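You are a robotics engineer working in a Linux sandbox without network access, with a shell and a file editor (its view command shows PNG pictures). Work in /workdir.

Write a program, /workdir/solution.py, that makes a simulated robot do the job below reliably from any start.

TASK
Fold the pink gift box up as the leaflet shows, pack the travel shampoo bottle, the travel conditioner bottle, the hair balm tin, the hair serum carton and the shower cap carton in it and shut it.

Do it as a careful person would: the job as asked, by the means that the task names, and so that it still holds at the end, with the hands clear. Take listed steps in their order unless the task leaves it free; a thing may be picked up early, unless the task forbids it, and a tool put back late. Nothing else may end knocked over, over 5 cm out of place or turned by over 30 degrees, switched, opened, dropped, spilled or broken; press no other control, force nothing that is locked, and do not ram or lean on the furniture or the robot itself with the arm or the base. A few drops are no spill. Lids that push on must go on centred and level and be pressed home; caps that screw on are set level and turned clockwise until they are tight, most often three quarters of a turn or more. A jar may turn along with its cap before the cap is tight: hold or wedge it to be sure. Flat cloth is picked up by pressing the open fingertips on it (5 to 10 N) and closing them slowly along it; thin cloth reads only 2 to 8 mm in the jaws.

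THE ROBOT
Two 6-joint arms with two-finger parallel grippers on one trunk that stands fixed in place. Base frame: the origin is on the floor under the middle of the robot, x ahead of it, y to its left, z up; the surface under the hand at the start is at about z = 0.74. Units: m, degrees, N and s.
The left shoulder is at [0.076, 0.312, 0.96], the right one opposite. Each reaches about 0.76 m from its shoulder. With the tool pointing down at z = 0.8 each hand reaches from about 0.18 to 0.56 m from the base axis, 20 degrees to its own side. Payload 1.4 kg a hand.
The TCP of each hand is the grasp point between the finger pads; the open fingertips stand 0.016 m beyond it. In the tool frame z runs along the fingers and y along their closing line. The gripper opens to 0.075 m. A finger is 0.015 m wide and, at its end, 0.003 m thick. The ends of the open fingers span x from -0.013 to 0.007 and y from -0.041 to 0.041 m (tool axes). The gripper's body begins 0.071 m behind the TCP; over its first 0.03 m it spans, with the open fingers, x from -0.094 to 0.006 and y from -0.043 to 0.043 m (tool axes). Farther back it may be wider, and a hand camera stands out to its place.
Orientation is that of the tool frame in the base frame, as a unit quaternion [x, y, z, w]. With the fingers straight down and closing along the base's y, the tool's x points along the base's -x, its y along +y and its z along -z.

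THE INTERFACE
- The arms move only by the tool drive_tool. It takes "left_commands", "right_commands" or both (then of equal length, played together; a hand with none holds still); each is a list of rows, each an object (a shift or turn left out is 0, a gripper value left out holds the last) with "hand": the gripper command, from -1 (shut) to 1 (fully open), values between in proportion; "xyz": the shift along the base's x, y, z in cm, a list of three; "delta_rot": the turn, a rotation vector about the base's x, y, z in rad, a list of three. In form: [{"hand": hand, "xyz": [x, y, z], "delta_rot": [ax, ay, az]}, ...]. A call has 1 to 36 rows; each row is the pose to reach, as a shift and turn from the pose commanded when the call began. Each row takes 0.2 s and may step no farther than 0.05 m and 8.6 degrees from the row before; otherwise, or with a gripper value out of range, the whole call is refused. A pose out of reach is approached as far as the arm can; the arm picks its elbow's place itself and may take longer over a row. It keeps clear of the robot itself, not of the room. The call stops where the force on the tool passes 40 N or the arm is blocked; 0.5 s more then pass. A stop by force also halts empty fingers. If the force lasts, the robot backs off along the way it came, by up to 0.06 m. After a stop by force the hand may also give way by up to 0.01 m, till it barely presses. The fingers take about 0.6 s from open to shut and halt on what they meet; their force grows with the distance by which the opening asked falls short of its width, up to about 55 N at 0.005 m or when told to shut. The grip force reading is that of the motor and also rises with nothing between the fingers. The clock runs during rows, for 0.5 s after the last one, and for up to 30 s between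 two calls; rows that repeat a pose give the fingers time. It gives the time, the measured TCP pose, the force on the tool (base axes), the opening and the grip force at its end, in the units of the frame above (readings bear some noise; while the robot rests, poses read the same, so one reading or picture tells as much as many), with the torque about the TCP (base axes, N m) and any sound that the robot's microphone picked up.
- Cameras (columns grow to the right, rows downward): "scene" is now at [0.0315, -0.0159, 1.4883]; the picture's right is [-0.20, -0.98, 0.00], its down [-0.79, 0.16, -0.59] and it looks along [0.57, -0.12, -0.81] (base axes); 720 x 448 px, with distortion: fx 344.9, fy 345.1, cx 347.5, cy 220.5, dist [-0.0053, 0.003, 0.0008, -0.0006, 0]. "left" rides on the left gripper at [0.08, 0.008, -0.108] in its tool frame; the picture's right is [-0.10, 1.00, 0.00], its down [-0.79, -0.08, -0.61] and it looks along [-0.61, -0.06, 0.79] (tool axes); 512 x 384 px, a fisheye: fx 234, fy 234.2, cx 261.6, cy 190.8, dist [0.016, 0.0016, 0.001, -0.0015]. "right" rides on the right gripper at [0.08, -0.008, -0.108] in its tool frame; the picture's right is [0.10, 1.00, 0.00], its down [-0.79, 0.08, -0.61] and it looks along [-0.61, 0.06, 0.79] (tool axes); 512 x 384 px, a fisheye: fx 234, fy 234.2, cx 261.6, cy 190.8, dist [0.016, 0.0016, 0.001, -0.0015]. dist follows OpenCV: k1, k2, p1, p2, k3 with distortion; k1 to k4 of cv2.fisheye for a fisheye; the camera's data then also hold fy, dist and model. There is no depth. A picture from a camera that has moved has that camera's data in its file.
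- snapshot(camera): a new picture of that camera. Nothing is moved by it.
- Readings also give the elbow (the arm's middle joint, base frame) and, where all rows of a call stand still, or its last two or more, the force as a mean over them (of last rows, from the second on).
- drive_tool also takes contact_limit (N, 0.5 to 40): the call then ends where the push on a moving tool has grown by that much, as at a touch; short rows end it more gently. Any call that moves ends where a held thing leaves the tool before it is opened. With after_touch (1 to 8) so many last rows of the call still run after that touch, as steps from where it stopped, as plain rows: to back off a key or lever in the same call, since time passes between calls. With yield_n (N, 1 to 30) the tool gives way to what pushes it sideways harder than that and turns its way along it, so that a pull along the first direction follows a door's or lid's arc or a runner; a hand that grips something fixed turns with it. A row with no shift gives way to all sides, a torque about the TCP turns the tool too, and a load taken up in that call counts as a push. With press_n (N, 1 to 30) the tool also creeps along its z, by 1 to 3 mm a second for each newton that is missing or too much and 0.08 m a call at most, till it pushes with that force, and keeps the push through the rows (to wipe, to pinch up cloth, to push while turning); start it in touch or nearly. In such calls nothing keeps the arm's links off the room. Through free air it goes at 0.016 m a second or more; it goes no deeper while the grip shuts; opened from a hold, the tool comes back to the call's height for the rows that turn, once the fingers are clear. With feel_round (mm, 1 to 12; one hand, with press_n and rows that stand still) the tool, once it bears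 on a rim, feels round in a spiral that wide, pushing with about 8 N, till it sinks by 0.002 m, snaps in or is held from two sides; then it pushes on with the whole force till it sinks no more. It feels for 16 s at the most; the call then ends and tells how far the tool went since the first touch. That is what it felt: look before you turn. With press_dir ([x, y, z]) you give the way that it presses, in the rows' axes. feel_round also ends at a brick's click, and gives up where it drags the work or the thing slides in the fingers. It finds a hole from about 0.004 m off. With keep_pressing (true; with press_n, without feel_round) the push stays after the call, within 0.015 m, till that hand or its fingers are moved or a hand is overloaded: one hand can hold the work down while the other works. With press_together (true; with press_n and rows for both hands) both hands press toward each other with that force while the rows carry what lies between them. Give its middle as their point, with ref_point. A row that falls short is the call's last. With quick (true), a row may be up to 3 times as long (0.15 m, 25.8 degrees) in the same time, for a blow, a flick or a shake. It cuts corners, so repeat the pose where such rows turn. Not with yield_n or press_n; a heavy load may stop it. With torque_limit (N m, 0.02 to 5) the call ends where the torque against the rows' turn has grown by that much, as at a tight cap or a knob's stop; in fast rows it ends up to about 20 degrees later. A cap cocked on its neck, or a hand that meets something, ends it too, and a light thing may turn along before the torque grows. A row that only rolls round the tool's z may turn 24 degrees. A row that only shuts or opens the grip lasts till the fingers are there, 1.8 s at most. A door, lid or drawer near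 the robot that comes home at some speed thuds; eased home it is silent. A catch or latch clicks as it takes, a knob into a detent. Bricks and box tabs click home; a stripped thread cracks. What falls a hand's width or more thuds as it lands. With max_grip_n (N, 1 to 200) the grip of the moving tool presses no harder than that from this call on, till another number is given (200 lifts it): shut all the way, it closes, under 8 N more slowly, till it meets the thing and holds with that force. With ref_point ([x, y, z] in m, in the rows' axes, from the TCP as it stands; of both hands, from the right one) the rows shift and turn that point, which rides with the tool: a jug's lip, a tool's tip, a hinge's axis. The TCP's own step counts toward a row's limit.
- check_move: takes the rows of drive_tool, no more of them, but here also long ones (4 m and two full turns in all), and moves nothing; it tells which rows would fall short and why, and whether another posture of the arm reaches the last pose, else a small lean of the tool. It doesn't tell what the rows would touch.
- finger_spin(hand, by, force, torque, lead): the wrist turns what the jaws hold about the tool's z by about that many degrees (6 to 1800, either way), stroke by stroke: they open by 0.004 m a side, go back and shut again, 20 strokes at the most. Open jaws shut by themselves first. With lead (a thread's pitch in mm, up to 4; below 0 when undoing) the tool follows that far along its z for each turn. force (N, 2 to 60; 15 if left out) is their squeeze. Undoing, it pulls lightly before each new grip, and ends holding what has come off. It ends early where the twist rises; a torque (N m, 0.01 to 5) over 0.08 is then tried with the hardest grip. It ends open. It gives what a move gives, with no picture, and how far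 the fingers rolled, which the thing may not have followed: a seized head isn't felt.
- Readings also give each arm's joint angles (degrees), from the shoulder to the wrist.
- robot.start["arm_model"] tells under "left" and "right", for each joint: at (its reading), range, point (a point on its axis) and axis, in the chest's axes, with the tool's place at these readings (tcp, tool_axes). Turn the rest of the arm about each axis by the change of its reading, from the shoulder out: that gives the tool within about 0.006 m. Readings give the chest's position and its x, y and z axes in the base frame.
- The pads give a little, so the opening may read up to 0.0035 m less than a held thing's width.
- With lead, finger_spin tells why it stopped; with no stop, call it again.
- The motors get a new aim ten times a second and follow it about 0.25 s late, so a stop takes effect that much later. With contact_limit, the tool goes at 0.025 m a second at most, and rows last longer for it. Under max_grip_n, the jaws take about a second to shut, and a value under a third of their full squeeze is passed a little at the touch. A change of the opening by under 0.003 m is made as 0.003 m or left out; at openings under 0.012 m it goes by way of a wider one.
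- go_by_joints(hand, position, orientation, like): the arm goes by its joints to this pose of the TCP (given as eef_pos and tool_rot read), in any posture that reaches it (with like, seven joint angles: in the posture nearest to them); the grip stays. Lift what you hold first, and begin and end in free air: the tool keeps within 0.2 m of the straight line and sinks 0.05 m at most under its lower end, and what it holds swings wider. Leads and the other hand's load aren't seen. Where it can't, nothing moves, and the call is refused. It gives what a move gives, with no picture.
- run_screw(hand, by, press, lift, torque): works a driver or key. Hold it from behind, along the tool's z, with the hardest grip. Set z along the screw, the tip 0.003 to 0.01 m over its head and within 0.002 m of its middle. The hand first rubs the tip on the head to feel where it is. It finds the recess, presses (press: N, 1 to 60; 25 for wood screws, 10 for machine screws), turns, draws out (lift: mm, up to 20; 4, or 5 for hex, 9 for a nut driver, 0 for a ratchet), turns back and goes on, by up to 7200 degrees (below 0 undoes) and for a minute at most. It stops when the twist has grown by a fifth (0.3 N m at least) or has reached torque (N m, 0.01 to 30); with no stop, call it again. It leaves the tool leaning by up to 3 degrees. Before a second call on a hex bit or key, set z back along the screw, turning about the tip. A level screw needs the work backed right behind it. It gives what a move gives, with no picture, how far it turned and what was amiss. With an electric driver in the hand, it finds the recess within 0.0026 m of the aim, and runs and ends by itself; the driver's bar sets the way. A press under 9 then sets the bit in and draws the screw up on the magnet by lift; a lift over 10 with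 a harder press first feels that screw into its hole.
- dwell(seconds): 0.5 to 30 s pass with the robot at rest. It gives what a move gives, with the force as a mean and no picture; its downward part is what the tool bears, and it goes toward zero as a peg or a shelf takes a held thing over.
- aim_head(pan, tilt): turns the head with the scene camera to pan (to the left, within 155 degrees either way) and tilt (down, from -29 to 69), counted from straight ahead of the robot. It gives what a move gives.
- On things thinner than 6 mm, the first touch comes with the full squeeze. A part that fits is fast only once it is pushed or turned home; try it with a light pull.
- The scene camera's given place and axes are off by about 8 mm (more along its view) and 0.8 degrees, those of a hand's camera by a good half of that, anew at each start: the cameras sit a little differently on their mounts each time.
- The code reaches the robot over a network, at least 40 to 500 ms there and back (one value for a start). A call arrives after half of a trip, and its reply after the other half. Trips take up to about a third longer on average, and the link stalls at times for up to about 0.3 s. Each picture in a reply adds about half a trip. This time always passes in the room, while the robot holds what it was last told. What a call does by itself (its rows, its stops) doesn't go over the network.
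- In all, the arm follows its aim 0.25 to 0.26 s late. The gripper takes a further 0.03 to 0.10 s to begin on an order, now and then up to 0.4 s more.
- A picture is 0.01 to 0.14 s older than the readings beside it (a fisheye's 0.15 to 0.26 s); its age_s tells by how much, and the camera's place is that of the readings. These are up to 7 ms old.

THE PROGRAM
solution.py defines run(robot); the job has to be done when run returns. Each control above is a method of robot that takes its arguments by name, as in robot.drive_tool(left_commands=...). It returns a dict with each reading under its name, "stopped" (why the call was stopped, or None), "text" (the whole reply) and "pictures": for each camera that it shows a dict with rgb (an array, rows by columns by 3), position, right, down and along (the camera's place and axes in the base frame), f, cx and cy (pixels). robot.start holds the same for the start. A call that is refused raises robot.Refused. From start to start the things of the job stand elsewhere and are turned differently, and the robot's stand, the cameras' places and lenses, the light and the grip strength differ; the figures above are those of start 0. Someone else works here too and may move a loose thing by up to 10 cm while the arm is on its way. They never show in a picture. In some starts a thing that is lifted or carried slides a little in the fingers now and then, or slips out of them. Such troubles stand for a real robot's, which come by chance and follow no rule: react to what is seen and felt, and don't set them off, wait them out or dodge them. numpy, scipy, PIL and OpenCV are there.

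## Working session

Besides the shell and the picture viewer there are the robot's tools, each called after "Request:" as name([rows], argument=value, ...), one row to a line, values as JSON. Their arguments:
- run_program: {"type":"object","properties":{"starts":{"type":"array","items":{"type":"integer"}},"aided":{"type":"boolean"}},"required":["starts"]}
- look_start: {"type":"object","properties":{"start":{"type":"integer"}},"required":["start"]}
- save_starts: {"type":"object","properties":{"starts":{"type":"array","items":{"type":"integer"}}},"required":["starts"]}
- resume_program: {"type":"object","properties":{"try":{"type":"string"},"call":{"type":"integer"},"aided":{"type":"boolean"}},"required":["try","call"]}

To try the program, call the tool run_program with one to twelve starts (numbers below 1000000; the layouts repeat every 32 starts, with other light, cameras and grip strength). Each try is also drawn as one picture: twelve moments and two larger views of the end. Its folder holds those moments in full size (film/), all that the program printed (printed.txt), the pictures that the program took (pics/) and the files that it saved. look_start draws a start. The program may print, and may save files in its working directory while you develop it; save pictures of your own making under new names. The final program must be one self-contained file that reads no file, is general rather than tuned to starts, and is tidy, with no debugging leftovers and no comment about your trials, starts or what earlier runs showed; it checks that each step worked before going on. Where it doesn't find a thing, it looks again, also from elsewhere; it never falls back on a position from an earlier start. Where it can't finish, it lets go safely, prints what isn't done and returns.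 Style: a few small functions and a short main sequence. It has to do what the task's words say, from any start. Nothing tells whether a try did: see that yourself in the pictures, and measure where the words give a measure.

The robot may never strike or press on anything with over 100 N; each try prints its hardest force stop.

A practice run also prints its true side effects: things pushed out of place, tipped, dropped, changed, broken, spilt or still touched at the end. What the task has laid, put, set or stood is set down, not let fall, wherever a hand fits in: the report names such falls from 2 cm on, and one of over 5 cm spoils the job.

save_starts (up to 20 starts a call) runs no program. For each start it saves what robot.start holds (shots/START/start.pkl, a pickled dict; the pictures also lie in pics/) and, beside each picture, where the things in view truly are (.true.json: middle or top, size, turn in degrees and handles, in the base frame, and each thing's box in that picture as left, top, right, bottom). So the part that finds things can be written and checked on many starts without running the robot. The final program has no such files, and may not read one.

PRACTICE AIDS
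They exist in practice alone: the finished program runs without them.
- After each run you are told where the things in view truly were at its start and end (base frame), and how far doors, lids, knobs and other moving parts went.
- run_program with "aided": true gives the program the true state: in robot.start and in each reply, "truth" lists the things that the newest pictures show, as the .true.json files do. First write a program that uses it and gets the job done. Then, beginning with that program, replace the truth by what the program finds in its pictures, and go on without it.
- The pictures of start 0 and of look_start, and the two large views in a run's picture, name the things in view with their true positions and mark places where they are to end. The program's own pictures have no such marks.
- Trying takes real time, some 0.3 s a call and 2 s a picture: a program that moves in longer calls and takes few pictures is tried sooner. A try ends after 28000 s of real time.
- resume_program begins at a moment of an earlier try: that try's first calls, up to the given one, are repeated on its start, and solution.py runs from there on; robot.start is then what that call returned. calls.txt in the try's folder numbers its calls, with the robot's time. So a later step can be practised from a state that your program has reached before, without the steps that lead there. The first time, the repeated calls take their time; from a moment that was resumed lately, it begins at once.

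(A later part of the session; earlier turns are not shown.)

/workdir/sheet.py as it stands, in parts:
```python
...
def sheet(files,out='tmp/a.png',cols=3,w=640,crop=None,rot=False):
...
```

```bash
cd /workdir && cat src/a_model.py src/b_see.py
```

```text
"""Fold the pink gift box, pack the five toiletries in it and shut it.

Lengths are in m, angles in degrees, forces in N. The box's frame has its origin on the table under the
middle of the box's floor, +y toward the front wall and +x toward the side that is far from the robot.
"""
import itertools
import re
from collections import namedtuple
from functools import partial

import cv2
import numpy as np
from scipy.ndimage import gaussian_filter1d, map_coordinates
from scipy.optimize import least_squares
from scipy.spatial.transform import Rotation

TABLE = .74


class Stuck(Exception):
    """A step could not be done."""


# ---------------------------------------------------------------- geometry

def V(*values):
    return np.array(values, float)


X, Y, Z = np.eye(3)
NONE = np.zeros(3)
norm = np.linalg.norm


def sin(a):
    return np.sin(np.radians(a))


def cos(a):
    return np.cos(np.radians(a))


def heading(d):
    return np.degrees(np.arctan2(d[1], d[0]))


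def wrap(a, period=360):
    return (a + period / 2) % period - period / 2


def turn(rotvec):
    return cv2.Rodrigues(np.radians(rotvec))[0]


def Rx(a):
    return turn(X * a)


def Ry(a):
    return turn(Y * a)


def Rz(a):
    return turn(Z * a)


def rotvec(R):
    return Rotation.from_matrix(R).as_rotvec(degrees=True)


def down(azimuth, lean_x=0, lean_y=0):
    """Tool axes: fingers down, the camera's side toward the azimuth, the top leaning toward +x and +y."""
    return Rx(-lean_y) @ Ry(lean_x) @ Rz(azimuth) @ Rx(180)


# ---------------------------------------------------------------- the arms

SIDE = {'left': 1, 'right': -1}
OTHER = {'left': 'right', 'right': 'left'}
LIMITS = V((-148, 173), (-88, 118), (14, 175), (-88, 88), (2, 178), (-118, 118))
STIFFNESS = V(80, 80, 80, 10, 10, 10)           # of the joints, N m / rad
TIP = V(0, 0, .016)                             # the fingertips' middle, from the TCP
REACH = V(.044, 0, .1822)                       # the same point, from the last joint
OPEN = .075


def foot(side):
    return V(.06, .3 * side, .96)


def forward(side, q):
    """Fingertip, tool axes, and a point and the axis of each joint of an ideal arm."""
    H = Rz(-side * q[0])
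    shoulder = foot(side) + .02 * H[:, 0]
    elbow = shoulder + .264 * H @ Ry(q[1])[:, 2]
    wrist = elbow + .2523 * H @ Ry(q[1] + q[2] - 13.76)[:, 2]
    C = H @ Ry(q[1] + q[2] + q[3])
    hand = wrist + .074 * C[:, 2]
    R = C @ Rx(-side * (q[4] - 90)) @ Rz(-side * q[5])
    axes = V(-side * Z, H[:, 1], H[:, 1], H[:, 1], -side * C[:, 0], -side * R[:, 2])
    return hand + R @ REACH, R, V(foot(side), shoulder, elbow, wrist, hand, hand), axes


def inverse(side, tip, R, least_bend=0):
    """Joint angles of an ideal arm; out of reach, it points toward the pose."""
    d = tip - R @ REACH - foot(side)
    M = Rz(-heading(d)) @ R
    pitch = heading((M[2, 2], M[0, 2])) % 360
    out, up = norm(d[:2]) - .02 - .074 * sin(pitch), d[2] - .074 * cos(pitch)
    bend = np.degrees(np.arccos(np.clip((out ** 2 + up ** 2 - .13335) / .13321, -1, cos(least_bend))))
    lift = heading((up, out)) - heading((.264 + .2523 * cos(bend), .2523 * sin(bend)))
    return V(-side * heading(d), lift, bend + 13.76, pitch - lift - bend - 13.76,
             90 + side * np.degrees(np.arcsin(np.clip(M[1, 2], -1, 1))), -side * heading((M[1, 1], M[1, 0])))


def slack(side, q, errors):
    """How far the joints stand from their readings: fixed offsets, and sag under the arm's weight."""
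    _, R, points, axes = forward(side, q)
    masses = V(points[2], points[3], points[4] + .08 * R[:, 2])
    weights = V((17, 21, 10), (0, 21, 10), (0, 0, 10), (0, 0, 7))
    load = [np.cross(w @ (masses - p), -Z) @ a for w, p, a in zip(weights, points[1:5], axes[1:5])]
    return errors[:6] + np.r_[0, errors[12:16] * (load - V(9, 4.7, 0, 0)), 0]


def true_pose(side, q, errors):
    """Fingertip and tool axes at these readings, given the joints' slack and the arm's skewed mounting."""
    tip, R = forward(side, q + slack(side, q, errors))[:2]
    Q = turn(errors[6:9])
    return foot(side) + Q @ (tip - foot(side)) + errors[9:12] / 1000, Q @ R


def joints_for(side, tip, R, errors, wrench=np.zeros(6)):
    """The joint angles to ask for so that the soft arm rests at this pose while it exerts the wrench."""
    Q = turn(errors[6:9]).T
    q = inverse(side, foot(side) + Q @ (tip - foot(side) - errors[9:12] / 1000), Q @ R, 13)
    points, axes = forward(side, q)[2:]
    torque = ((np.cross(tip - points, wrench[:3]) + wrench[3:]) * axes).sum(1)
    return q - slack(side, q - errors[:6], errors) + np.degrees(torque / STIFFNESS)


# ---------------------------------------------------------------- the things

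HALF = .0014                                    # half the card's thickness
SIDE_X, SIDE_HIGH, EAR_Y = .0915, .0495, .0833  # creases of the blank
FRONT_Y, BACK_Y, WING_X = .0867, -.0866, .0873
WALL, LID, FLAP = .049, .1629, .0395            # lengths of panels
NAME = {-1: 'near', 1: 'far'}


def rectangle(x0, x1, y0, y1):
    return [(x0, y0), (x1, y0), (x1, y1), (x0, y1)]


def rim(corners, step=.006):
    """Points round a polygon."""
    corners = V(*corners)
    return np.concatenate([np.linspace(a, b, int(norm(b - a) / step) + 1, endpoint=False)
                           for a, b in zip(corners, np.roll(corners, -1, 0))])


def blank():
    """Each panel of the flat blank: its parent, a point of its crease, the way it extends, and its rim."""
    panels = {
        'floor': (None, NONE, Y, rectangle(-SIDE_X, SIDE_X, BACK_Y, FRONT_Y)),
        'front': ('floor', FRONT_Y * Y, Y, rectangle(-SIDE_X, SIDE_X, FRONT_Y, .1357)),
        'top': ('front', .1357 * Y, Y, rectangle(-.088, .088, .1357, .1425)),
        'inner': ('top', .1425 * Y, Y, [(-.087, .1425), (.087, .1425), (.087, .189), (.07, .191), (.035, .191),
                                        (.03, .189), (-.03, .189), (-.035, .191), (-.07, .191), (-.087, .189)]),
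        'back': ('floor', BACK_Y * Y, -Y, rectangle(-SIDE_X, SIDE_X, -.1356, BACK_Y)),
        'lid': ('back', -.1356 * Y, -Y, rectangle(-WING_X, WING_X, -.2985, -.1356)),
        'flap': ('lid', -.2985 * Y, -Y, [(.081, -.2985), (.07, -.338), (-.07, -.338), (-.081, -.2985)])}
    for s, n in NAME.items():
        for name, parent, at, way, corners in (
                ('side', 'floor', s * SIDE_X * X, s * X, rectangle(SIDE_X, .141, -EAR_Y, EAR_Y)),
                ('front ear', n + ' side', EAR_Y * Y, Y,
                 [(.0945, EAR_Y), (.139, EAR_Y), (.139, .125), (.13, .142), (.0945, .142)]),
                ('back ear', n + ' side', -EAR_Y * Y, -Y,
                 [(.0945, -EAR_Y), (.139, -EAR_Y), (.139, -.121), (.128, -.138), (.0945, -.138)]),
                ('wing', 'lid', s * WING_X * X, s * X,
                 [(WING_X, -.141), (.105, -.15), (.119, -.166), (.128, -.186), (.128, -.274), (WING_X, -.287)])):
            panels[f'{n} {name}'] = parent, at, way, [(s * x, y) for x, y in corners]
    return {name: (*p[:3], rim([(x, y, 0) for x, y in p[3]])) for name, p in panels.items()}


PANELS = blank()


def box_shape(pose, folds):
    """The box as slabs, each a rim and half its thickness; pose is x, y and yaw on the table."""
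    frames = {None: (Rz(pose[2]), V(*pose[:2], TABLE + HALF))}
    for name, (parent, at, way, _) in PANELS.items():
        R, p = frames[parent]
        Q = turn(V(way[1], -way[0], 0) * folds.get(name, 0))
        frames[name] = R @ Q, p + R @ (at - Q @ at)
    return [(PANELS[n][3] @ frames[n][0].T + frames[n][1], HALF * frames[n][0][:, 2]) for n in PANELS]


def centred(length, width):
    return rectangle(-length / 2, length / 2, -width / 2, width / 2)


Item = namedtuple('Item', 'colour paint length width body labels place')
BOTTLE = (.09, .036, rectangle(-.045, .028, -.018, .018),
          [rectangle(-.036, .02, -.012, .012), rectangle(.03, .045, -.012, .012)])
TOP = TABLE + .02                               # of the items
ITEMS = {   # paint: colour in percent of the table's; place: where it goes in the box, lying along x
    'travel shampoo bottle': Item('purple', (70, 55, 105), *BOTTLE, (.031, -.051)),
    'travel conditioner bottle': Item('orange', (115, 88, 58), *BOTTLE, (.031, -.004)),
    'hair serum carton': Item('green', (45, 70, 55), .078, .026, centred(.078, .026), [centred(.068, .019)],
                              (.035, .044)),
    'shower cap carton': Item('blue', (60, 80, 115), .06, .042, centred(.06, .042), [centred(.05, .036)],
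                              (-.046, .042)),
    'hair balm tin': Item('white', (98, 104, 116), .051, .051,
                          [(.0255 * cos(a), .0255 * sin(a)) for a in range(0, 360, 10)], [centred(.038, .032)],
                          (-.05, -.03))}


def finger_shape():
    """The open fingers as their camera sees them, in tool axes from the fingertips."""
    high = np.arange(0, .041, .002)
    thick = np.interp(high, (0, .01, .02, .03, .04), (.0031, .005, .0066, .0091, .0137))
    outer = np.c_[.006 + 0 * high, OPEN / 2 + thick, -high]
    inner = np.c_[-.0063 - .867 * high, OPEN / 2 + .0377 * high, -high]
    return [(np.r_[outer[::-1], [(.006, OPEN / 2 + .001, .0003)], inner] * (1, s, 1), NONE) for s in (1, -1)]


# ---------------------------------------------------------------- seeing

HUES = {'pink': (-35, 33), 'purple': (42, 85), 'blue': (115, 160), 'green': (195, 250), 'orange': (275, 322)}


class View:
    """A picture with its camera's pose, sorted into kinds of pixels by their colour beside the table's."""

    def __init__(self, picture, pose=None):
        self.lens = picture
        self.place, self.axes = pose or camera_pose(picture)
        rgb = cv2.GaussianBlur(picture['rgb'].astype(np.float32), (0, 0), .6) + 4
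        rgb /= self.table_colour(rgb)
        self.light = rgb.mean(2)
        red, blue = np.log(rgb[..., 0] / rgb[..., 1]), np.log(rgb[..., 2] / rgb[..., 1])
        hue, strength = heading((red + .06, blue - .14)), np.hypot(red + .06, blue - .14)
        self.kind = {name: ((hue - a) % 360 < b - a) & (strength > (.16 if name == 'pink' else .28))
                     & (self.light > .15) for name, (a, b) in HUES.items()}
        plain = np.hypot(red, blue) < .085
        self.kind.update(table=plain & (self.light > .42), dark=self.light < .52, bright=self.light > .52,
                         white=(strength < .085) & ~plain & (self.light > .85))
        glare = picture['rgb'][..., 0] > 248
        self.kind['pink'] |= glare & (blue > .15) & (red > -.05)
        self.kind['table'] |= glare & (abs(blue) < .08)
        self.rgb = rgb
        self.pinkness = rgb[..., 0] + rgb[..., 2] - 2 * rgb[..., 1]

    def table_colour(self, rgb):
        seen = self.from_above(rgb, grid((.24, .6), (-.45, .3), .006), TABLE).reshape(-1, 3) + 1e-6
        red, blue = np.log(seen[:, 0] / seen[:, 1]), np.log(seen[:, 2] / seen[:, 1])
        lit = seen.mean(1) > max(80, .55 * np.percentile(seen.mean(1), 90))
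        beige = lit & (red - blue > .13) & (abs(red - .05) < .15) & (blue < -.05)
        return np.median(seen[beige], 0) if beige.sum() > 30 else V(185, 172, 150)

    def pixels(self, points):
        x, y, z = ((points - self.place) @ self.axes).T
        k = self.lens['dist']
        if self.lens['model'] == 'fisheye':
            r = np.hypot(x, y) + 1e-12
            t = np.arctan2(r, z)
            u = np.stack([x, y]) * np.minimum(t, 1.6) * np.polyval([*k[::-1], 1], np.minimum(t, 1.2) ** 2) / r
        else:
            x, y = np.stack([x, y]) / np.maximum(z, .05)
            r2 = x * x + y * y
            u = np.stack([x, y]) * (1 + k[0] * r2 + k[1] * r2 ** 2 + 2 * k[2] * y + 2 * k[3] * x)
            u += np.stack([k[3] * r2, k[2] * r2])
        return u.T * (self.lens['f'], self.lens['fy']) + (self.lens['cx'], self.lens['cy'])

    def from_above(self, image, places, height):
        """The image as it falls on a level grid of places."""
        points = np.dstack([places, np.full(places.shape[:2], height)])
        u = self.pixels(points.reshape(-1, 3)).reshape(places.shape).astype(np.float32)
        return cv2.remap(image.astype(np.float32), u, None, cv2.INTER_LINEAR)

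    def cover(self, shape):
        """The pixels that the shape covers."""
        mask = np.zeros(self.light.shape, np.uint8)
        for points, half in shape:
            for level in (-1, 0, 1):
                cv2.fillPoly(mask, [np.int32(self.pixels(points + level * half) * 16)], 1, shift=4)
        return mask

    def match(self, shape):
        """Pink less table among the pixels that the shape covers."""
        inside = self.cover(shape) > 0
        return int(self.kind['pink'][inside].sum()) - int(self.kind['table'][inside].sum())


def camera_pose(picture):
    return V(*picture['position']), V(picture['right'], picture['down'], picture['along']).T


def grid(xs, ys, step):
    return np.dstack(np.meshgrid(np.arange(*xs, step), np.arange(*ys, step), indexing='ij'))


def sample(image, u, order=0):
    return map_coordinates(image, [u[..., 1], u[..., 0]], order=order)


def outline(view, shape):
    """For each rim point: its face on the shape's outline, its pixel, the way out, and if it is exposed."""
    parts = []
    for points, half in shape:
        u = view.pixels(points)
        along = np.roll(u, -1, 0) - np.roll(u, 1, 0)
        out = np.c_[along[:, 1], -along[:, 0]] / (norm(along, axis=1)[:, None] + 1e-9)
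        out *= np.sign((out * norm(along, axis=1)[:, None] * u).sum())
        face = np.sign(((view.pixels(points + half) - u) * out).sum(1))
        parts.append((face, view.pixels(points + face[:, None] * half), out))
    faces, u, out = zip(*parts)
    u, out = np.concatenate(u), np.concatenate(out)
    return faces, u, out, sample(view.cover(shape), u + 2.5 * out) == 0


def find_edges(u, out, reach, signal, inside, outside):
    """How far out from each pixel the signal drops between the two kinds of pixels; nan where it doesn't."""
    steps = np.arange(-reach - 3, reach + 3.01, .25)
    lines = u[:, None] + steps[:, None] * out[:, None]
    drop = -gaussian_filter1d(sample(signal, lines, 1), 3.5, 1, order=1)[:, 12:-12] * 4
    best = (drop * sample(inside, lines[:, :-24]) * sample(outside, lines[:, 24:])).argmax(1)
    around = np.take_along_axis(drop, np.clip(best[:, None] + (-1, 0, 1), 0, drop.shape[1] - 1), 1)
    peak = (around[:, 1] > np.maximum(around[:, 0], around[:, 2])) & (around[:, 1] > .025)
    return np.where(peak, steps[12:-12][best], np.nan)


Fit = namedtuple('Fit', 'values information count')


def fit_outline(view, cues, shape_of, guess, spread, reaches):
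    """The values, near the guess, at which the outline of shape_of(values) lies on the picture's edges."""
    spread, values = V(*spread), V(*guess)
    for reach in reaches:
        faces, u, out, exposed = outline(view, shape_of(values))
        gap = np.full(len(u), np.nan)
        gap[exposed] = find_edges(u[exposed], out[exposed], reach, *cues)
        found = np.isfinite(gap)
        moved = [np.concatenate([p + f[:, None] * h for f, (p, h) in zip(faces, shape_of(values + d))])
                 for d in np.diag(spread / 100)]
        J = 100 * V(*[((view.pixels(points) - u) * out).sum(1)[found] for points in moved]).T
        step, gap = 0 * values, gap[found]
        for scale in np.geomspace(reach, max(reach / 6, .6), 5):
            weighted = J.T / (1 + ((gap - J @ step) / scale) ** 2) ** 2 / max(1, scale) ** 2
            step = np.linalg.solve(weighted @ J + np.eye(len(step)), weighted @ gap - (values - guess) / spread)
        values = values + step * spread
    return Fit(values, weighted @ J / np.outer(spread, spread), (abs(gap - J @ step) < 1).sum())


def box_cues(view):
    return view.pinkness, view.kind['pink'], view.kind['table']


def refit_camera(view, cues, shape, spread, reaches):
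    """Correct the view's pose by a shape whose place is known. The fit's values are a shift and a turn."""
    place = view.place

    def seen(v):
        return [((points - place - v[:3]) @ turn(v[3:]) + place, half) for points, half in shape]

    fit = fit_outline(view, cues, seen, np.zeros(6), np.repeat(spread, 3), reaches)
    view.place, view.axes = place + fit.values[:3], turn(fit.values[3:]) @ view.axes
    return fit


def paint(layers, places):
    """A template on a grid of places from (outline, colour) layers, on a ground of the first colour."""
    step = places[1, 0, 0] - places[0, 0, 0]
    image = np.zeros((*places.shape[:2], len(layers[0][1])), np.uint8) + np.uint8(layers[0][1])
    for corners, colour in layers[1:]:
        corners = (V(*corners)[:, :2] - places[0, 0])[:, ::-1] / step
        cv2.fillPoly(image, [np.int32(corners * 16)], colour, shift=4)
    return np.float32(image)


def best_match(view, image, height, centre, reach, step, template_of, yaws, method):
    """Score, x, y and yaw of the level template that suits the image best, within reach of the centre."""
    found = []
    for yaw in yaws:
        Q = Rz(yaw)[:2, :2]
        template, own = template_of(Q)
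        places = grid(*[(own[0, 0, i] - reach, own[-1, -1, i] + reach) for i in (0, 1)], step)
        score = cv2.matchTemplate(view.from_above(image, places @ Q.T + centre, height), template, method)
        at = np.unravel_index(score.argmax(), score.shape)
        found.append((score[at], *(centre + Q @ (places[at] - own[0, 0])), yaw))
    return max(found)


def search_box(view, folds, near, yaws):
    """Score and rough pose of the box, folded so far, within 0.3 m of a pose."""
    own = grid((-.17, .17), (-.37, .21), .008)
    eye = Rz(-near[2]) @ (view.place - (*near[:2], 0))
    shadows = [eye + (points - eye) * (eye[2] - TABLE) / (eye[2] - points[:, 2:])
               for points, _ in box_shape(NONE, folds)]
    template = paint([(None, (0,))] + [(points, (1,)) for points in shadows], own)
    score, *pose = best_match(view, view.kind['pink'] * 1. - view.kind['table'], TABLE, near[:2], .3, .008,
                              lambda Q: (template, own), near[2] + yaws, cv2.TM_CCORR)
    return score, V(*pose)


def find_blank(view):
    """The flat blank's pose, or None."""
    score, pose = search_box(view, {}, V(.45, -.15, 0), np.arange(-180, 180, 4))
    fit = fit_outline(view, box_cues(view), lambda v: box_shape(v, {}), pose, (.02, .02, 5), (10, 5, 3, 3))
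    return fit.values if score > 450 and fit.count > 30 else None


def measure_box(view, pose, folds, names):
    """The pose of the partly folded box and the angles of the named panels, starting from what is believed."""
    def shape(v):
        return box_shape(v[:3], {**folds, **dict(zip(names, v[3:]))})

    def merit(v):
        return view.match(shape(v)) - abs(v - believed) @ np.r_[600, 600, 1, [.3] * len(names)]

    def refined(v):
        for i in range(3, len(v)):
            v = max([v] + [np.r_[v[:i], angle, v[i + 1:]] for angle in range(0, 130, 12)], key=merit)
        return fit_outline(view, box_cues(view), shape, v, (.01, .01, 3) + (8,) * len(names), (6, 4, 2, 2)).values

    believed = np.r_[pose, [folds.get(name, 0) for name in names]]
    elsewhere = np.r_[search_box(view, folds, pose, np.arange(-40, 41, 4))[1], believed[3:]]
    best = max(refined(believed), refined(elsewhere), key=merit)
    return best[:3], dict(zip(names, best[3:]))


def likely_spots(view, item, places, top):
    """Up to three places with much of an item's colour."""
    def blurred(kind, size):
        return cv2.GaussianBlur(view.from_above(view.kind[kind], places, top), (0, 0), size / .003)

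    score = blurred(item.colour, .013) - .015
    if item.colour == 'white':
        score += blurred('table', .035) + blurred('pink', .035) - blurred('white', .035) - .6
        score -= 8 * sum(blurred(colour, .012) for colour in HUES if colour != 'pink')
    peaks = (score > 0) & (score == cv2.dilate(score, np.ones((25, 25))))
    return places[peaks][np.argsort(-score[peaks])[:3]]


def match_item(view, item, spot, top):
    """Score, x, y and yaw of an item near this spot, its top at this height."""
    own = grid(*[(-size / 2 - .009, size / 2 + .01) for size in (item.length, item.width)], .0015)
    sides = (view.place[:2] - spot) / (view.place[2] - top + .02) * (.008 if item.colour == 'white' else .02)
    contrast = V((2, -2, 0), (0, -2, 2), (1 / 3, 1 / 3, 1 / 3)).T

    def template(Q):
        layers = [(V(*item.body) + k * sides @ Q, tuple(.7 * V(*item.paint))) for k in (1, .5)]
        layers += [(item.body, item.paint)] + [(corners, (120, 127, 143)) for corners in item.labels]
        return np.float32(cv2.GaussianBlur(paint([(None, (82, 82, 82))] + layers, own), (0, 0), 1) @ contrast), own

    image, best = np.float32(view.rgb @ contrast), (0, *spot, 0)
    for reach, turns in ((.04, np.arange(0, 360, 12)), (.008, np.arange(-10, 11, 2))):
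        best = best_match(view, image, top, V(*best[1:3]), reach, .0015, template, best[3] + turns,
                          cv2.TM_CCOEFF_NORMED)
    return best


def find_items(view, centre=(.45, .1), reach=.4, top=TOP):
    """The x, y and yaw of each item that is seen within reach of the centre."""
    places = centre + grid((-reach, reach), (-reach, reach), .003)
    matches = [(match_item(view, item, spot, top), name) for name, item in ITEMS.items()
               for spot in likely_spots(view, item, places, top)]
    found = {}
    for (score, *pose), name in sorted(matches, reverse=True):
        if (score > (.76 if ITEMS[name].colour == 'white' else .62) and name not in found
                and all(norm(other[:2] - pose[:2]) > .03 for other in found.values())):
            found[name] = V(*pose)
    return found
```

```bash
cd /workdir && cat src/c_rig.py src/e_hold.py
```

```text
# ---------------------------------------------------------------- moving

Waypoint = namedtuple('Waypoint', 'tip axes grip force torque')
WORLD = V(0, 0, 0)                              # a frame on the table, like the box's: x, y and yaw
PLATFORM = V(.19, 0, .89)                       # the upper front edge of what the arms stand on
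PARK = {hand: V(.26, .5 * side, .21) for hand, side in SIDE.items()}


def at(tip=None, axes=None, grip=None, force=NONE, torque=NONE):
    """A waypoint: fingertip, tool axes, opening, and what the hand exerts there. None keeps the last."""
    return Waypoint(tip, axes, grip, V(*force), V(*torque))


def shifted(waypoint, by, **changes):
    return waypoint._replace(tip=waypoint.tip + by, **changes)


def placed(frame):
    return V(*frame[:2], TABLE), Rz(frame[2])


class Arm:
    """One arm: its calibration, the pose that it aims at, and the pose that it was told for that."""

    def __init__(self, hand):
        self.side, self.errors, self.sightings = SIDE[hand], np.zeros(22), []
        self.aim, self.told, self.upset = None, None, True

    def command(self, tip, R, wrench):
        q = joints_for(self.side, tip, R, self.errors, wrench)
        return forward(self.side, np.clip(q, LIMITS[:, 0] + (1, 1, 6, 1, 1, 1), LIMITS[:, 1] - 1))[:2]

    def reaches(self, tip, R):
        """Whether the joints have some room at this pose, and the camera is clear of the robot's platform."""
        q = joints_for(self.side, tip, R, self.errors)
        clear = norm(np.maximum(tip + R @ (.09, 0, -.135) - PLATFORM, 0)[::2]) > .045
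        return clear and np.all((q > LIMITS[:, 0] + (8, 8, 24, 6, 8, 8)) & (q < LIMITS[:, 1] - 6))

    def between(self, a, b, t):
        """The aim at the share t of the way from a to b; wide turns go the way the joints do."""
        swing = rotvec(b[1] @ a[1].T)
        qa, qb = [joints_for(self.side, *end[:2], self.errors) for end in (a, b)]
        R = turn(t * swing) @ a[1] if abs(qb - qa).max() < 70 else true_pose(
            self.side, qa + t * (qb - qa), self.errors)[1]
        return a[0] + t * (b[0] - a[0]), R, a[2] + t * (b[2] - a[2])

    def camera(self, q, errors=None):
        """The hand camera's place and axes at these joint readings; without any, on the tool."""
        errors = self.errors if errors is None else errors
        tip, R = (NONE, np.eye(3)) if q is None else true_pose(self.side, q, errors)
        axes = Rz(self.side * 5.6) @ Ry(-37.7) @ Rz(90)
        return tip + R @ (V(.0798, .0079 * self.side, -.1238) + errors[16:19] / 1000), R @ turn(errors[19:]) @ axes


class Rig:
    """The robot, with what is known of its arms, its scene camera and the box."""

    def __init__(self, robot):
        self.robot, self.reply, self.clicks = robot, dict(robot.start), 0
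        self.arms = {hand: Arm(hand) for hand in SIDE}
        self.box, self.folds, self.scene, self.held, self.packed = WORLD, {}, None, None, set()
        self.stopped = False
        for hand in SIDE:
            self.stay(hand)

    def call(self, control, **arguments):
        reply = getattr(self.robot, control)(**arguments)
        self.reply.update(reply)
        self.clicks += sum(line.count('click') for line in reply['text'].split('\n') if 'heard' in line)
        return reply

    def reading(self, hand):
        R = Rotation.from_quat(self.reply[hand + '_tool_rot']).as_matrix()
        return self.reply[hand + '_eef_pos'] + R @ TIP, R

    def stay(self, hand, told=None):
        """Take the pose at which a hand stands for its aim."""
        arm, pose = self.arms[hand], self.reading(hand)
        arm.told, arm.upset = told or pose, True
        arm.aim = (*true_pose(arm.side, inverse(arm.side, *pose), arm.errors), np.zeros(6))

    def pose(self, hand, frame=None):
        """Where the fingertips are, and the tool's axes, in a frame (the box's if none is given)."""
        origin, Q = placed(self.box if frame is None else frame)
        tip, R = true_pose(SIDE[hand], inverse(SIDE[hand], *self.reading(hand)), self.arms[hand].errors)
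        return Q.T @ (tip - origin), Q.T @ R

    def lag(self, hand):
        """How far the fingertips are from their aim, in the box's axes."""
        origin, Q = placed(self.box)
        return self.pose(hand)[0] - Q.T @ (self.arms[hand].aim[0] - origin)

    def opening(self, hand):
        return self.reply[hand + '_opening']

    def move(self, frame=None, step=.04, swing=8, hold=0, max_grip_n=None, **paths):
        """Take one or both hands through their waypoints. False if they were stopped on the way."""
        origin, Q = placed(self.box if frame is None else frame)
        for hand in paths:
            if self.arms[hand].upset:
                self.settle(hand)
        legs, aims = [], {hand: self.arms[hand].aim for hand in paths}
        for i in range(max(map(len, paths.values()))):
            points = {hand: path[min(i, len(path) - 1)] for hand, path in paths.items()}
            aims = {hand: (aims[hand][0] if w.tip is None else origin + Q @ w.tip,
                           aims[hand][1] if w.axes is None else Q @ w.axes,
                           np.r_[Q @ w.force, Q @ w.torque]) for hand, w in points.items()}
            legs.append((aims, {hand: w.grip for hand, w in points.items()}))
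        for _ in range(4):
            rows = [(i, row, grips) for i, (aims, grips) in enumerate(legs) for row in self.rows(aims, step, swing)]
            pushing = {hand: arm.aim for hand, arm in self.arms.items() if arm.aim[2].any()}
            leg = self.play(rows + rows[-1:] * hold, {'max_grip_n': max_grip_n} if max_grip_n else {})
            self.stopped = leg is not None
            if max_grip_n or 'left the tool' not in (self.reply['stopped'] or ''):
                break
            legs = [({**pushing, **aims}, grips) for aims, grips in legs[leg:]]
        return not self.stopped

    def rows(self, aims, step, swing):
        """The poses to tell the arms on the way to new aims, in steps that they accept."""
        arms = {hand: self.arms[hand] for hand in aims}
        count = max(max(norm(aims[h][0] - arm.aim[0]) / step, norm(rotvec(aims[h][1] @ arm.aim[1].T)) / swing,
                        norm(arm.command(*aims[h])[0] - arm.command(*arm.aim)[0]) / step / 2,
                        norm((aims[h][2] - arm.aim[2])[:3]) / 6)
                    for h, arm in arms.items())
        count = max(1, int(np.ceil(count - 1e-6)))
        way = {h: [arm.command(*arm.between(arm.aim, aims[h], t)) for t in np.linspace(0, 1, count + 1)[1:]]
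               for h, arm in arms.items()}
        for hand, arm in arms.items():
            arm.aim = aims[hand]
        return [dict(zip(way, poses)) for poses in zip(*way.values())]

    def play(self, rows, options):
        """Send the rows. Gives the number of the leg in which a call was stopped, else None."""
        sent = [(0, {hand: self.arms[hand].told for hand in rows[0][1]}, {})]
        for leg, poses, grips in rows:
            last = sent[-1][1]
            turns = {h: rotvec(R @ last[h][1].T) for h, (_, R) in poses.items()}
            parts = 1 + int(max(max(norm(poses[h][0] - last[h][0]) / .046, norm(turns[h]) / 8.4) for h in poses))
            sent += [(leg, {h: (last[h][0] + t * (poses[h][0] - last[h][0]), turn(t * turns[h]) @ last[h][1])
                            for h in poses}, grips) for t in np.linspace(0, 1, parts + 1)[1:]]
        for batch in (sent[i:i + 36] for i in range(1, len(sent), 36)):
            commands = {hand + '_commands': [self.row(hand, *poses[hand], grips.get(hand)) for _, poses, grips in batch]
                        for hand in batch[0][1]}
            reply = self.call('drive_tool', **commands, **options)
            halt = re.search(r'(?:stopped in|the arm can:) row (\d+)', reply['stopped'] or reply['text'])
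            leg, poses, _ = batch[:int(halt[1]) if halt else None][-1]
            for hand in SIDE:
                if reply['stopped']:
                    self.stay(hand)
                elif f'{hand} hand out of reach' in reply['text']:
                    self.stay(hand, poses.get(hand))
                elif hand in poses:
                    self.arms[hand].told = poses[hand]
            if halt or reply['stopped']:
                return leg
        return None

    def row(self, hand, tip, R, grip):
        tip0, R0 = self.arms[hand].told
        row = {'xyz': list(100 * (tip - tip0 - (R - R0) @ TIP)), 'delta_rot': list(np.radians(rotvec(R @ R0.T)))}
        return row if grip is None else {**row, 'hand': float(np.clip(2 * grip / OPEN - 1, -1, 1))}

    def set_grip(self, hand, opening, force=None):
        """Open or shut a hand in place."""
        wrench = placed(self.box)[1].T @ self.arms[hand].aim[2].reshape(2, 3).T
        self.move(**{hand: [at(None, None, opening, *wrench.T)]}, hold=1, max_grip_n=force)

    def settle(self, hand):
        """Tell a hand its pose outright, which clears any offset that a stop has left."""
        arm = self.arms[hand]
        tip, R = arm.command(*arm.aim)
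        try:
            self.call('go_by_joints', hand=hand, position=list(tip - R @ TIP),
                      orientation=list(Rotation.from_matrix(R).as_quat()))
            arm.told, arm.upset = (tip, R), False
        except self.robot.Refused:
            pass

    def leaning(self, hand, tip, axes):
        """These tool axes, leant toward the arm's foot as little as lets it reach the tip (table frame)."""
        inward = foot(SIDE[hand]) - tip
        leans = sorted(range(-20, 61, 4), key=abs)
        tilts = [turn(np.cross(Z, inward) / norm(inward[:2]) * lean) @ axes for lean in leans]
        return next((R for R in tilts if self.arms[hand].reaches(tip + TABLE * Z, R)), axes)

    def travel(self, hand, to, frame=None, clear=.1, hold=0):
        """Go to a waypoint, at least this high on the way."""
        origin, Q = placed(self.box if frame is None else frame)
        here, R = self.pose(hand, WORLD)
        tip, axes = origin - TABLE * Z + Q @ to.tip, Q @ to.axes
        way = [at(V(*p[:2], clear), self.leaning(hand, V(*p[:2], clear), M), grip)
               for p, M, grip in ((here, R, None), (tip, axes, to.grip)) if p[2] < clear - .02]
        return self.move(WORLD, hold=hold, **{hand: way + [at(tip, axes, to.grip)]})

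    def withdraw(self, hand, by=.06 * Z, grip=None):
        """Stop pushing and move off from wherever the fingertips have got to."""
        here, R = self.pose(hand)
        self.move(step=.02, **{hand: [at(here, R, grip), at(here + by / 5), at(here + by)]})

    def park(self, hand, clear=.1):
        """Take a hand out of the way and out of the scene camera's view of the table."""
        if norm(self.pose(hand, WORLD)[0] - PARK[hand]) > .04:
            axes = self.leaning(hand, PARK[hand], down(180 + 30 * SIDE[hand]))
            self.travel(hand, at(PARK[hand], axes, OPEN), WORLD, clear)

    def readings_of(self, hand, picture):
        """The joint readings at which a hand's picture was taken."""
        (place, axes), (offset, mount) = camera_pose(picture), self.arms[hand].camera(None, np.zeros(22))
        R = Rotation.from_matrix(axes @ mount.T).as_matrix()
        return inverse(SIDE[hand], place - R @ offset, R)

    def view(self, camera='scene'):
        picture = self.call('snapshot', camera=camera)['pictures'][camera]
        if camera == 'scene':
            return View(picture, self.scene)
        return View(picture, self.arms[camera].camera(self.readings_of(camera, picture)))


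# ---------------------------------------------------------------- calibrating the arms on the flat blank

LIKELY = np.r_[np.zeros(14), .8, 1, np.zeros(6)]
DOUBT = np.r_[[2.2] * 6, 1, 1, .1, [10] * 3, .2, .3, .5, 1, [4] * 3, [.5] * 3]


def weight(fit, lever, play):
    """Whitening for a camera pose: the fit's own doubt, plus play (m, degrees) at a lever's end."""
    G = np.block([[np.eye(3), np.cross(np.eye(3), lever).T * np.radians(1)], [np.zeros((3, 3)), np.eye(3)]])
    doubt = 4 * np.linalg.inv(fit.information + np.diag(np.repeat((100, .01), 3)))
    return np.linalg.inv(np.linalg.cholesky(doubt + G @ np.diag(np.repeat(play, 3) ** 2) @ G.T))


def solve_errors(arm):
    """The arm's errors that agree best with all that its camera has seen."""
    def misfit(x):
        parts = [x]
        for q, place, axes, W in arm.sightings:
            p, R = arm.camera(q, LIKELY + x * DOUBT)
            r = W @ np.r_[p - place, rotvec(R @ axes.T)]
            parts.append(r / (1 + r @ r / 30) ** .4)
        return np.concatenate(parts)

    arm.errors = LIKELY + DOUBT * least_squares(misfit, (arm.errors - LIKELY) / DOUBT, max_nfev=8).x


def sight(rig, hand, play):
    """Learn from one picture of the blank, and at first of the fingers too. True if the blank was made out."""
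    arm, view = rig.arms[hand], rig.view(hand)
    q = rig.readings_of(hand, view.lens)
    fit = refit_camera(view, box_cues(view), box_shape(rig.box, {}), (.02, 3), (40, 25, 12, 6, 3, 3))
    if fit.count > 60:
        arm.sightings.append((q, view.place, view.axes, weight(fit, view.place - rig.arms[hand].aim[0], play)))
    if len(arm.sightings) < 7:
        view.place, view.axes = arm.camera(None)
        cues = -view.light, view.kind['dark'], view.kind['bright']
        fingers = refit_camera(view, cues, finger_shape(), (.008, .25), (20, 12, 6, 3, 3))
        if fingers.count > 50:
            arm.sightings.append((None, view.place, view.axes, weight(fingers, view.place, (.0005, 1))))
    solve_errors(arm)
    arm.aim = (*true_pose(arm.side, inverse(arm.side, *arm.told), arm.errors), np.zeros(6))
    return fit.count > 60


def survey(rig):
    """Find the flat blank with both hands out of the way, and correct the scene camera's pose by it."""
    for _ in range(3):
        for hand in SIDE:
            rig.park(hand)
        view = rig.view()
        pose = find_blank(view)
        if pose is not None:
            refit_camera(view, box_cues(view), box_shape(pose, {}), (.008, .8), (4, 3, 2))
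            rig.box, rig.scene = pose, (view.place, view.axes)
            return view
    raise Stuck('the flat box is not in view')


def calibrate(rig, hand, poses, play):
    """Look at the blank from several poses; again if it was moved meanwhile or seldom made out."""
    arm = rig.arms[hand]
    for _ in range(3):
        before, box, seen = list(arm.sightings), rig.box, 0
        for tip, axes in poses(rig, hand):
            rig.travel(hand, at(tip, rig.leaning(hand, tip, axes), OPEN), WORLD, clear=.05, hold=1)
            seen += sight(rig, hand, play)
        survey(rig)
        if seen >= 3 and norm((rig.box - box) * (1, 1, .004)) < .005:
            return
        arm.sightings = before
    raise Stuck(f'the {hand} arm could not be calibrated')


def recentre(rig):
    """A shift that both arms share is mostly the scene camera's own: take it out of everything."""
    shift = .6 * np.mean([arm.errors[9:12] for arm in rig.arms.values()], 0) * (1, 1, 0) / 1000
    rig.box, rig.scene = rig.box - shift, (rig.scene[0] - shift, rig.scene[1])
    for arm in rig.arms.values():
        arm.errors[9:12] -= 1000 * shift
        arm.aim = (arm.aim[0] - shift, *arm.aim[1:])
        arm.sightings = [(q, place - shift * (q is not None), *rest) for q, place, *rest in arm.sightings]


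def round_about(rig, hand):
    """High poses that look at the blank wherever it lies."""
    middle = rig.box[:2] + Rz(rig.box[2])[:2, :2] @ (0, -.07)
    if hand == 'left':
        spots = [(.3, .02, .16, 20), (.42, -.02, .12, -20), (.52, .04, .14, 0), (.48, .2, .16, 15), (.3, .22, .17, -10)]
    else:
        spots = [(*(np.minimum(middle, (.48, 1)) + d[:2]), *d[2:]) for d in (
            (-.12, -.03, .16, 0), (-.06, .12, .12, 10), (.02, .05, .14, 40), (-.04, -.12, .12, -10))]
    for x, y, z, aside in spots:
        home = heading(foot(SIDE[hand])[:2] - (x, y))
        away = (x, y) - middle
        azimuth = home + np.clip(wrap(heading(away) + aside - home), -85, 85)
        yield V(max(x, .3), y, z), down(azimuth, *(away * 35))


def as_at_work(rig, hand):
    """Poses over the blank like those in which a hand will work on it."""
    origin, Q = placed(rig.box)
    for x, y, z, *posture in {
        'left': [(-.03, .06, .09, 180, -12, 0), (-.09, .07, .08, 235, 8, 18), (.05, .08, .1, 225, -27, 22),
                 (0, .16, .07, 180, 0, 22), (0, .08, .13, 140, -15, 10), (-.02, .17, .09, 100, 0, 15),
                 (-.11, .06, .07, 90, 0, 5)],
        'right': [(0, -.2, .08, 180, 0, 35), (-.02, -.3, .07, 180, 0, -35), (-.09, -.08, .08, 270, 0, -20),
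                  (.08, -.12, .08, 270, 0, 0), (.08, -.02, .15, 290, -10, -25), (.03, -.08, .17, 180, -15, -35),
                  (-.08, -.11, .07, 125, 5, 0), (.06, -.05, .1, 90, 0, -20), (.1, -.05, .07, 90, 5, 0)]}[hand]:
        yield origin - TABLE * Z + Q @ (x, y, z), Q @ down(*posture)




# ---------------------------------------------------------------- finding, holding and moving the box

FLAT_PLACE = V(.393, -.115, -4)                 # where both hands reach all round the blank
LID_PLACE = V(.475, -.01, -28)                  # where the right hand can roll both wings
PACKING_PLACE = V(.395, -.015, -6)              # where the left hand reaches all of the box's floor

Grip = namedtuple('Grip', 'hand tip axes thickness press')
GRIPS = {'far side': Grip('right', V(SIDE_X, -.055, .004), down(90, 0, -15), .003, 18),
         'near side': Grip('right', V(-SIDE_X, -.06, .004), down(270, 0, -20), .003, 18),
         'front': Grip('left', V(-.035, EAR_Y, .026), down(180, -12), .009, 12)}


def near(pose, other, within=.012):
    return norm(pose[:2] - other[:2]) < within and abs(pose[2] - other[2]) < 300 * within


def locate(rig, *names):
    """Measure where the box stands and how far the named panels are folded. True if it had not moved much."""
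    before = rig.box
    rig.box, angles = measure_box(rig.view(), rig.box, rig.folds, names)
    rig.folds.update(angles)
    return near(rig.box, before, .02)


def recognise(rig, *states):
    """Take the one of these sets of folds that suits the picture best, and give its number."""
    view, states = rig.view(), [{**rig.folds, **state} for state in states]
    poses = [measure_box(view, rig.box, state, ())[0] for state in states]
    best = np.argmax([view.match(box_shape(*guess)) for guess in zip(poses, states)])
    rig.box, rig.folds = poses[best], states[best]
    return best


def slide_blank(rig):
    """Slide the flat blank under the fingertips toward where it is folded."""
    spots = {'left': V(-.02, .13, 2 * HALF), 'right': V(0, -.2, 2 * HALF)}
    start, goal = rig.box, FLAT_PLACE
    origin, Q = placed(start)
    if distance(origin + Q @ spots['left']) > .6:
        nearest = min(points[:, 0].min() for points, _ in box_shape(start, {}))
        spots, goal = {'right': V(-.03, -.05, 2 * HALF)}, V(max(goal[0], start[0] + .23 - nearest), goal[1], start[2])
    frames = [placed(start + t * (goal - start)) for t in np.linspace(0, 1.15, 5)]
    paths = {}
    for hand, spot in spots.items():
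        tips = [origin + Q @ spot - TABLE * Z for origin, Q in frames]
        pull = 4.4 * (tips[-1] - tips[0]) / (norm(tips[-1] - tips[0]) + .002) - 8 * Z
        axes = [rig.leaning(hand, tip + .04 * Z, down(180 - 70 * SIDE[hand], 0, 12 * SIDE[hand])) for tip in tips]
        paths[hand] = [at(tip, R, 0, pull) for tip, R in zip(tips, axes)]
        rig.travel(hand, shifted(paths[hand][0], .03 * Z, force=NONE), WORLD, clear=.06)
    if locate(rig):
        rig.move(WORLD, step=.01, **{hand: [shifted(way[0], .006 * Z, force=NONE), way[0]._replace(force=-8 * Z), *way]
                                     for hand, way in paths.items()})
        rig.move(WORLD, step=.005, **{hand: [shifted(way[-1], (way[-1].tip - rig.pose(hand, WORLD)[0]) * (1, 1, 0))]
                                      for hand, way in paths.items()})
        ends = {hand: rig.pose(hand, WORLD)[0] for hand in paths}
        rig.move(WORLD, step=.015, **{hand: [at(end, force=-4 * Z), at(end + .03 * Z)] for hand, end in ends.items()})
        rig.box = goal
        locate(rig)


def lay_out(rig, within=.012):
    for tries in range(6):
        if near(rig.box, FLAT_PLACE, within + .001 * tries):
            return True
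        slide_blank(rig)
    return False


def holding(rig, force=NONE, pitch=0, up=0):
    """The waypoint of the hand that holds the box, with the box pitched about the crease that it rests on."""
    origin, Q = placed(rig.box)
    _, tip, axes = rig.held
    pivot = Y * (BACK_Y if pitch > 0 else FRONT_Y + HALF)
    return at(pivot + Rx(pitch) @ (Q.T @ (tip - origin) + up * Z - pivot), Rx(pitch) @ Q.T @ axes, None, force)


def release(rig):
    """Let go of the box, if it is held."""
    if rig.held:
        hand, loose = GRIPS[rig.held[0]].hand, holding(rig)
        rig.move(**{hand: [loose]})
        rig.set_grip(hand, .035)
        rig.move(**{hand: [shifted(loose, .075 * Z)]})
        rig.held = None


def pinches(rig, wall):
    return abs(rig.opening(GRIPS[wall].hand) - GRIPS[wall].thickness) < .6 * GRIPS[wall].thickness + .0005


def take(rig, wall, place):
    """Hold the box down by a wall, at this place."""
    hand, tip, axes, _, press = GRIPS[wall]
    for _ in range(5):
        if rig.held and rig.held[0] == wall and pinches(rig, wall):
            if near(rig.box, place):
                return
            carry(rig, place)
            continue
        release(rig)
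        rig.travel(hand, at(tip + .07 * Z, axes, .038), clear=.08)
        if locate(rig):
            rig.move(step=.03, **{hand: [at(tip + up * Z, axes) for up in (.07, .008, .002)] + [at(tip, force=-3 * Z)]})
            rig.set_grip(hand, 0)
            rig.move(**{hand: [at(force=-press * Z)]})
            rig.held = (wall, *rig.arms[hand].aim[:2])
            locate(rig)
    raise Stuck(f'the box could not be taken by its {wall}')


def carry(rig, place):
    wall, lifted, level = rig.held[0], holding(rig, up=.004), holding(rig)
    hand = GRIPS[wall].hand
    rig.move(**{hand: [level, lifted]})
    rig.box = place
    rig.move(step=.025, swing=5, **{hand: [lifted, level, level._replace(force=-GRIPS[wall].press * Z)]})
    rig.held = (wall, *rig.arms[hand].aim[:2])
    locate(rig)


def jaw(axes, way):
    """The line along which the fingers close, pointing this way."""
    return axes[:, 1] * np.sign(axes[:, 1] @ way)


def touching(point, lever, axes, grip, force):
    """The waypoint at which a spot of a finger, this far from the fingertips' middle, pushes at a point."""
    return at(point - lever, axes, grip, force, np.cross(lever, force))


def strayed(rig, hand, limit=.025):
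    """Whether a pushing hand was stopped or has run away from its aim, as it does when it slips off."""
    return rig.stopped or norm(rig.lag(hand)) > limit


def stand_back(rig):
    """Let go of the box, and take the hands up and apart."""
    release(rig)
    low = {hand: rig.pose(hand, WORLD) for hand in SIDE if rig.pose(hand, WORLD)[0][2] < .15}
    for up, apart in ((0, 0), (.05, 0), (.05, .06)) if low else ():
        rig.move(WORLD, step=.02, **{hand: [at(tip + (0, apart * SIDE[hand], up), R)] for hand, (tip, R) in low.items()})
    for hand in SIDE:
        rig.park(hand)
```

```bash
cd /workdir && cat sheet.py && python3 -c "
from sheet import sheet
import glob
fs=[sorted(glob.glob(f'runs/071_start{s}/pics/*_scene.png'))[-1] for s in range(20,28)]
sheet(fs,4,450,(240,90,500,330))
"
```

```text
import sys,glob
from PIL import Image, ImageDraw
def sheet(files,out='tmp/a.png',cols=3,w=640,crop=None,rot=False):
    ims=[]
    for f in files:
        im=Image.open(f).convert('RGB')
        if rot and 'scene' not in f and 'film' not in f: im=im.rotate(180)
        if crop: im=im.crop(crop)
        im=im.resize((w,int(w*im.height/im.width)),Image.LANCZOS)
        ImageDraw.Draw(im).text((3,3),f.split('/')[-1],fill=(255,255,0)); ims.append(im)
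    h=max(i.height for i in ims); S=Image.new('RGB',(w*min(cols,len(ims)),h*((len(ims)+cols-1)//cols)))
    for k,i in enumerate(ims): S.paste(i,(w*(k%cols),h*(k//cols)))
    S.save(out)
def last(): return sorted(glob.glob('runs/*'),key=lambda s:int(s.split('/')[1].split('_')[0]))[-1]
def pics(run=None,pat=''): return [f for f in sorted(glob.glob((run or last())+'/pics/*.png')) if pat in f and '/000_' not in f]Traceback (most recent call last):
  File "<string>", line 5, in <module>
    sheet(fs,4,450,(240,90,500,330))
    ~~~~~^^^^^^^^^^^^^^^^^^^^^^^^^^^
  File "/workdir/sheet.py", line 9, in sheet
    im=im.resize((w,int(w*im.height/im.width)),Image.LANCZOS)
                        ~~~~~~~~~~~^~~~~~~~~
TypeError: unsupported operand type(s) for /: 'tuple' and 'int'
```

View /workdir/tmp/a.png

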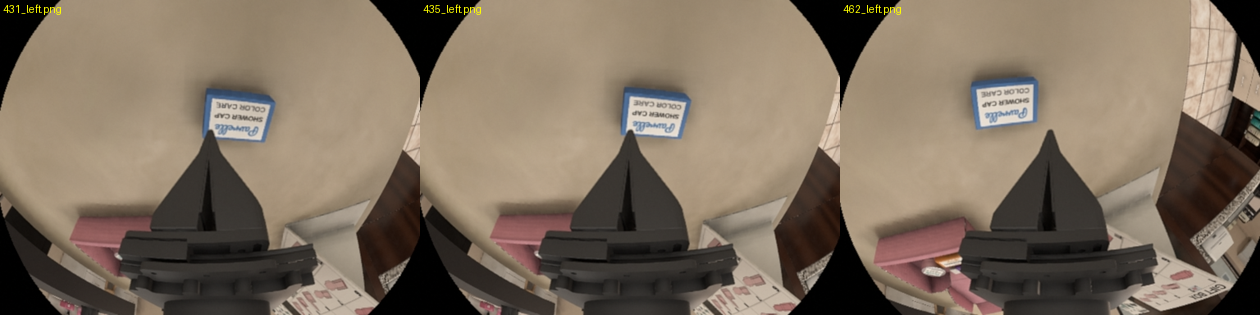

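```bash
cd /workdir && python3 -c "
from sheet import sheet
import glob
fs=[sorted(glob.glob(f'runs/071_start{s}/pics/*_scene.png'))[-1] for s in range(20,28)]
sheet(fs,cols=4,w=450,crop=(240,90,500,330))
"
```

```text
(no output)
```

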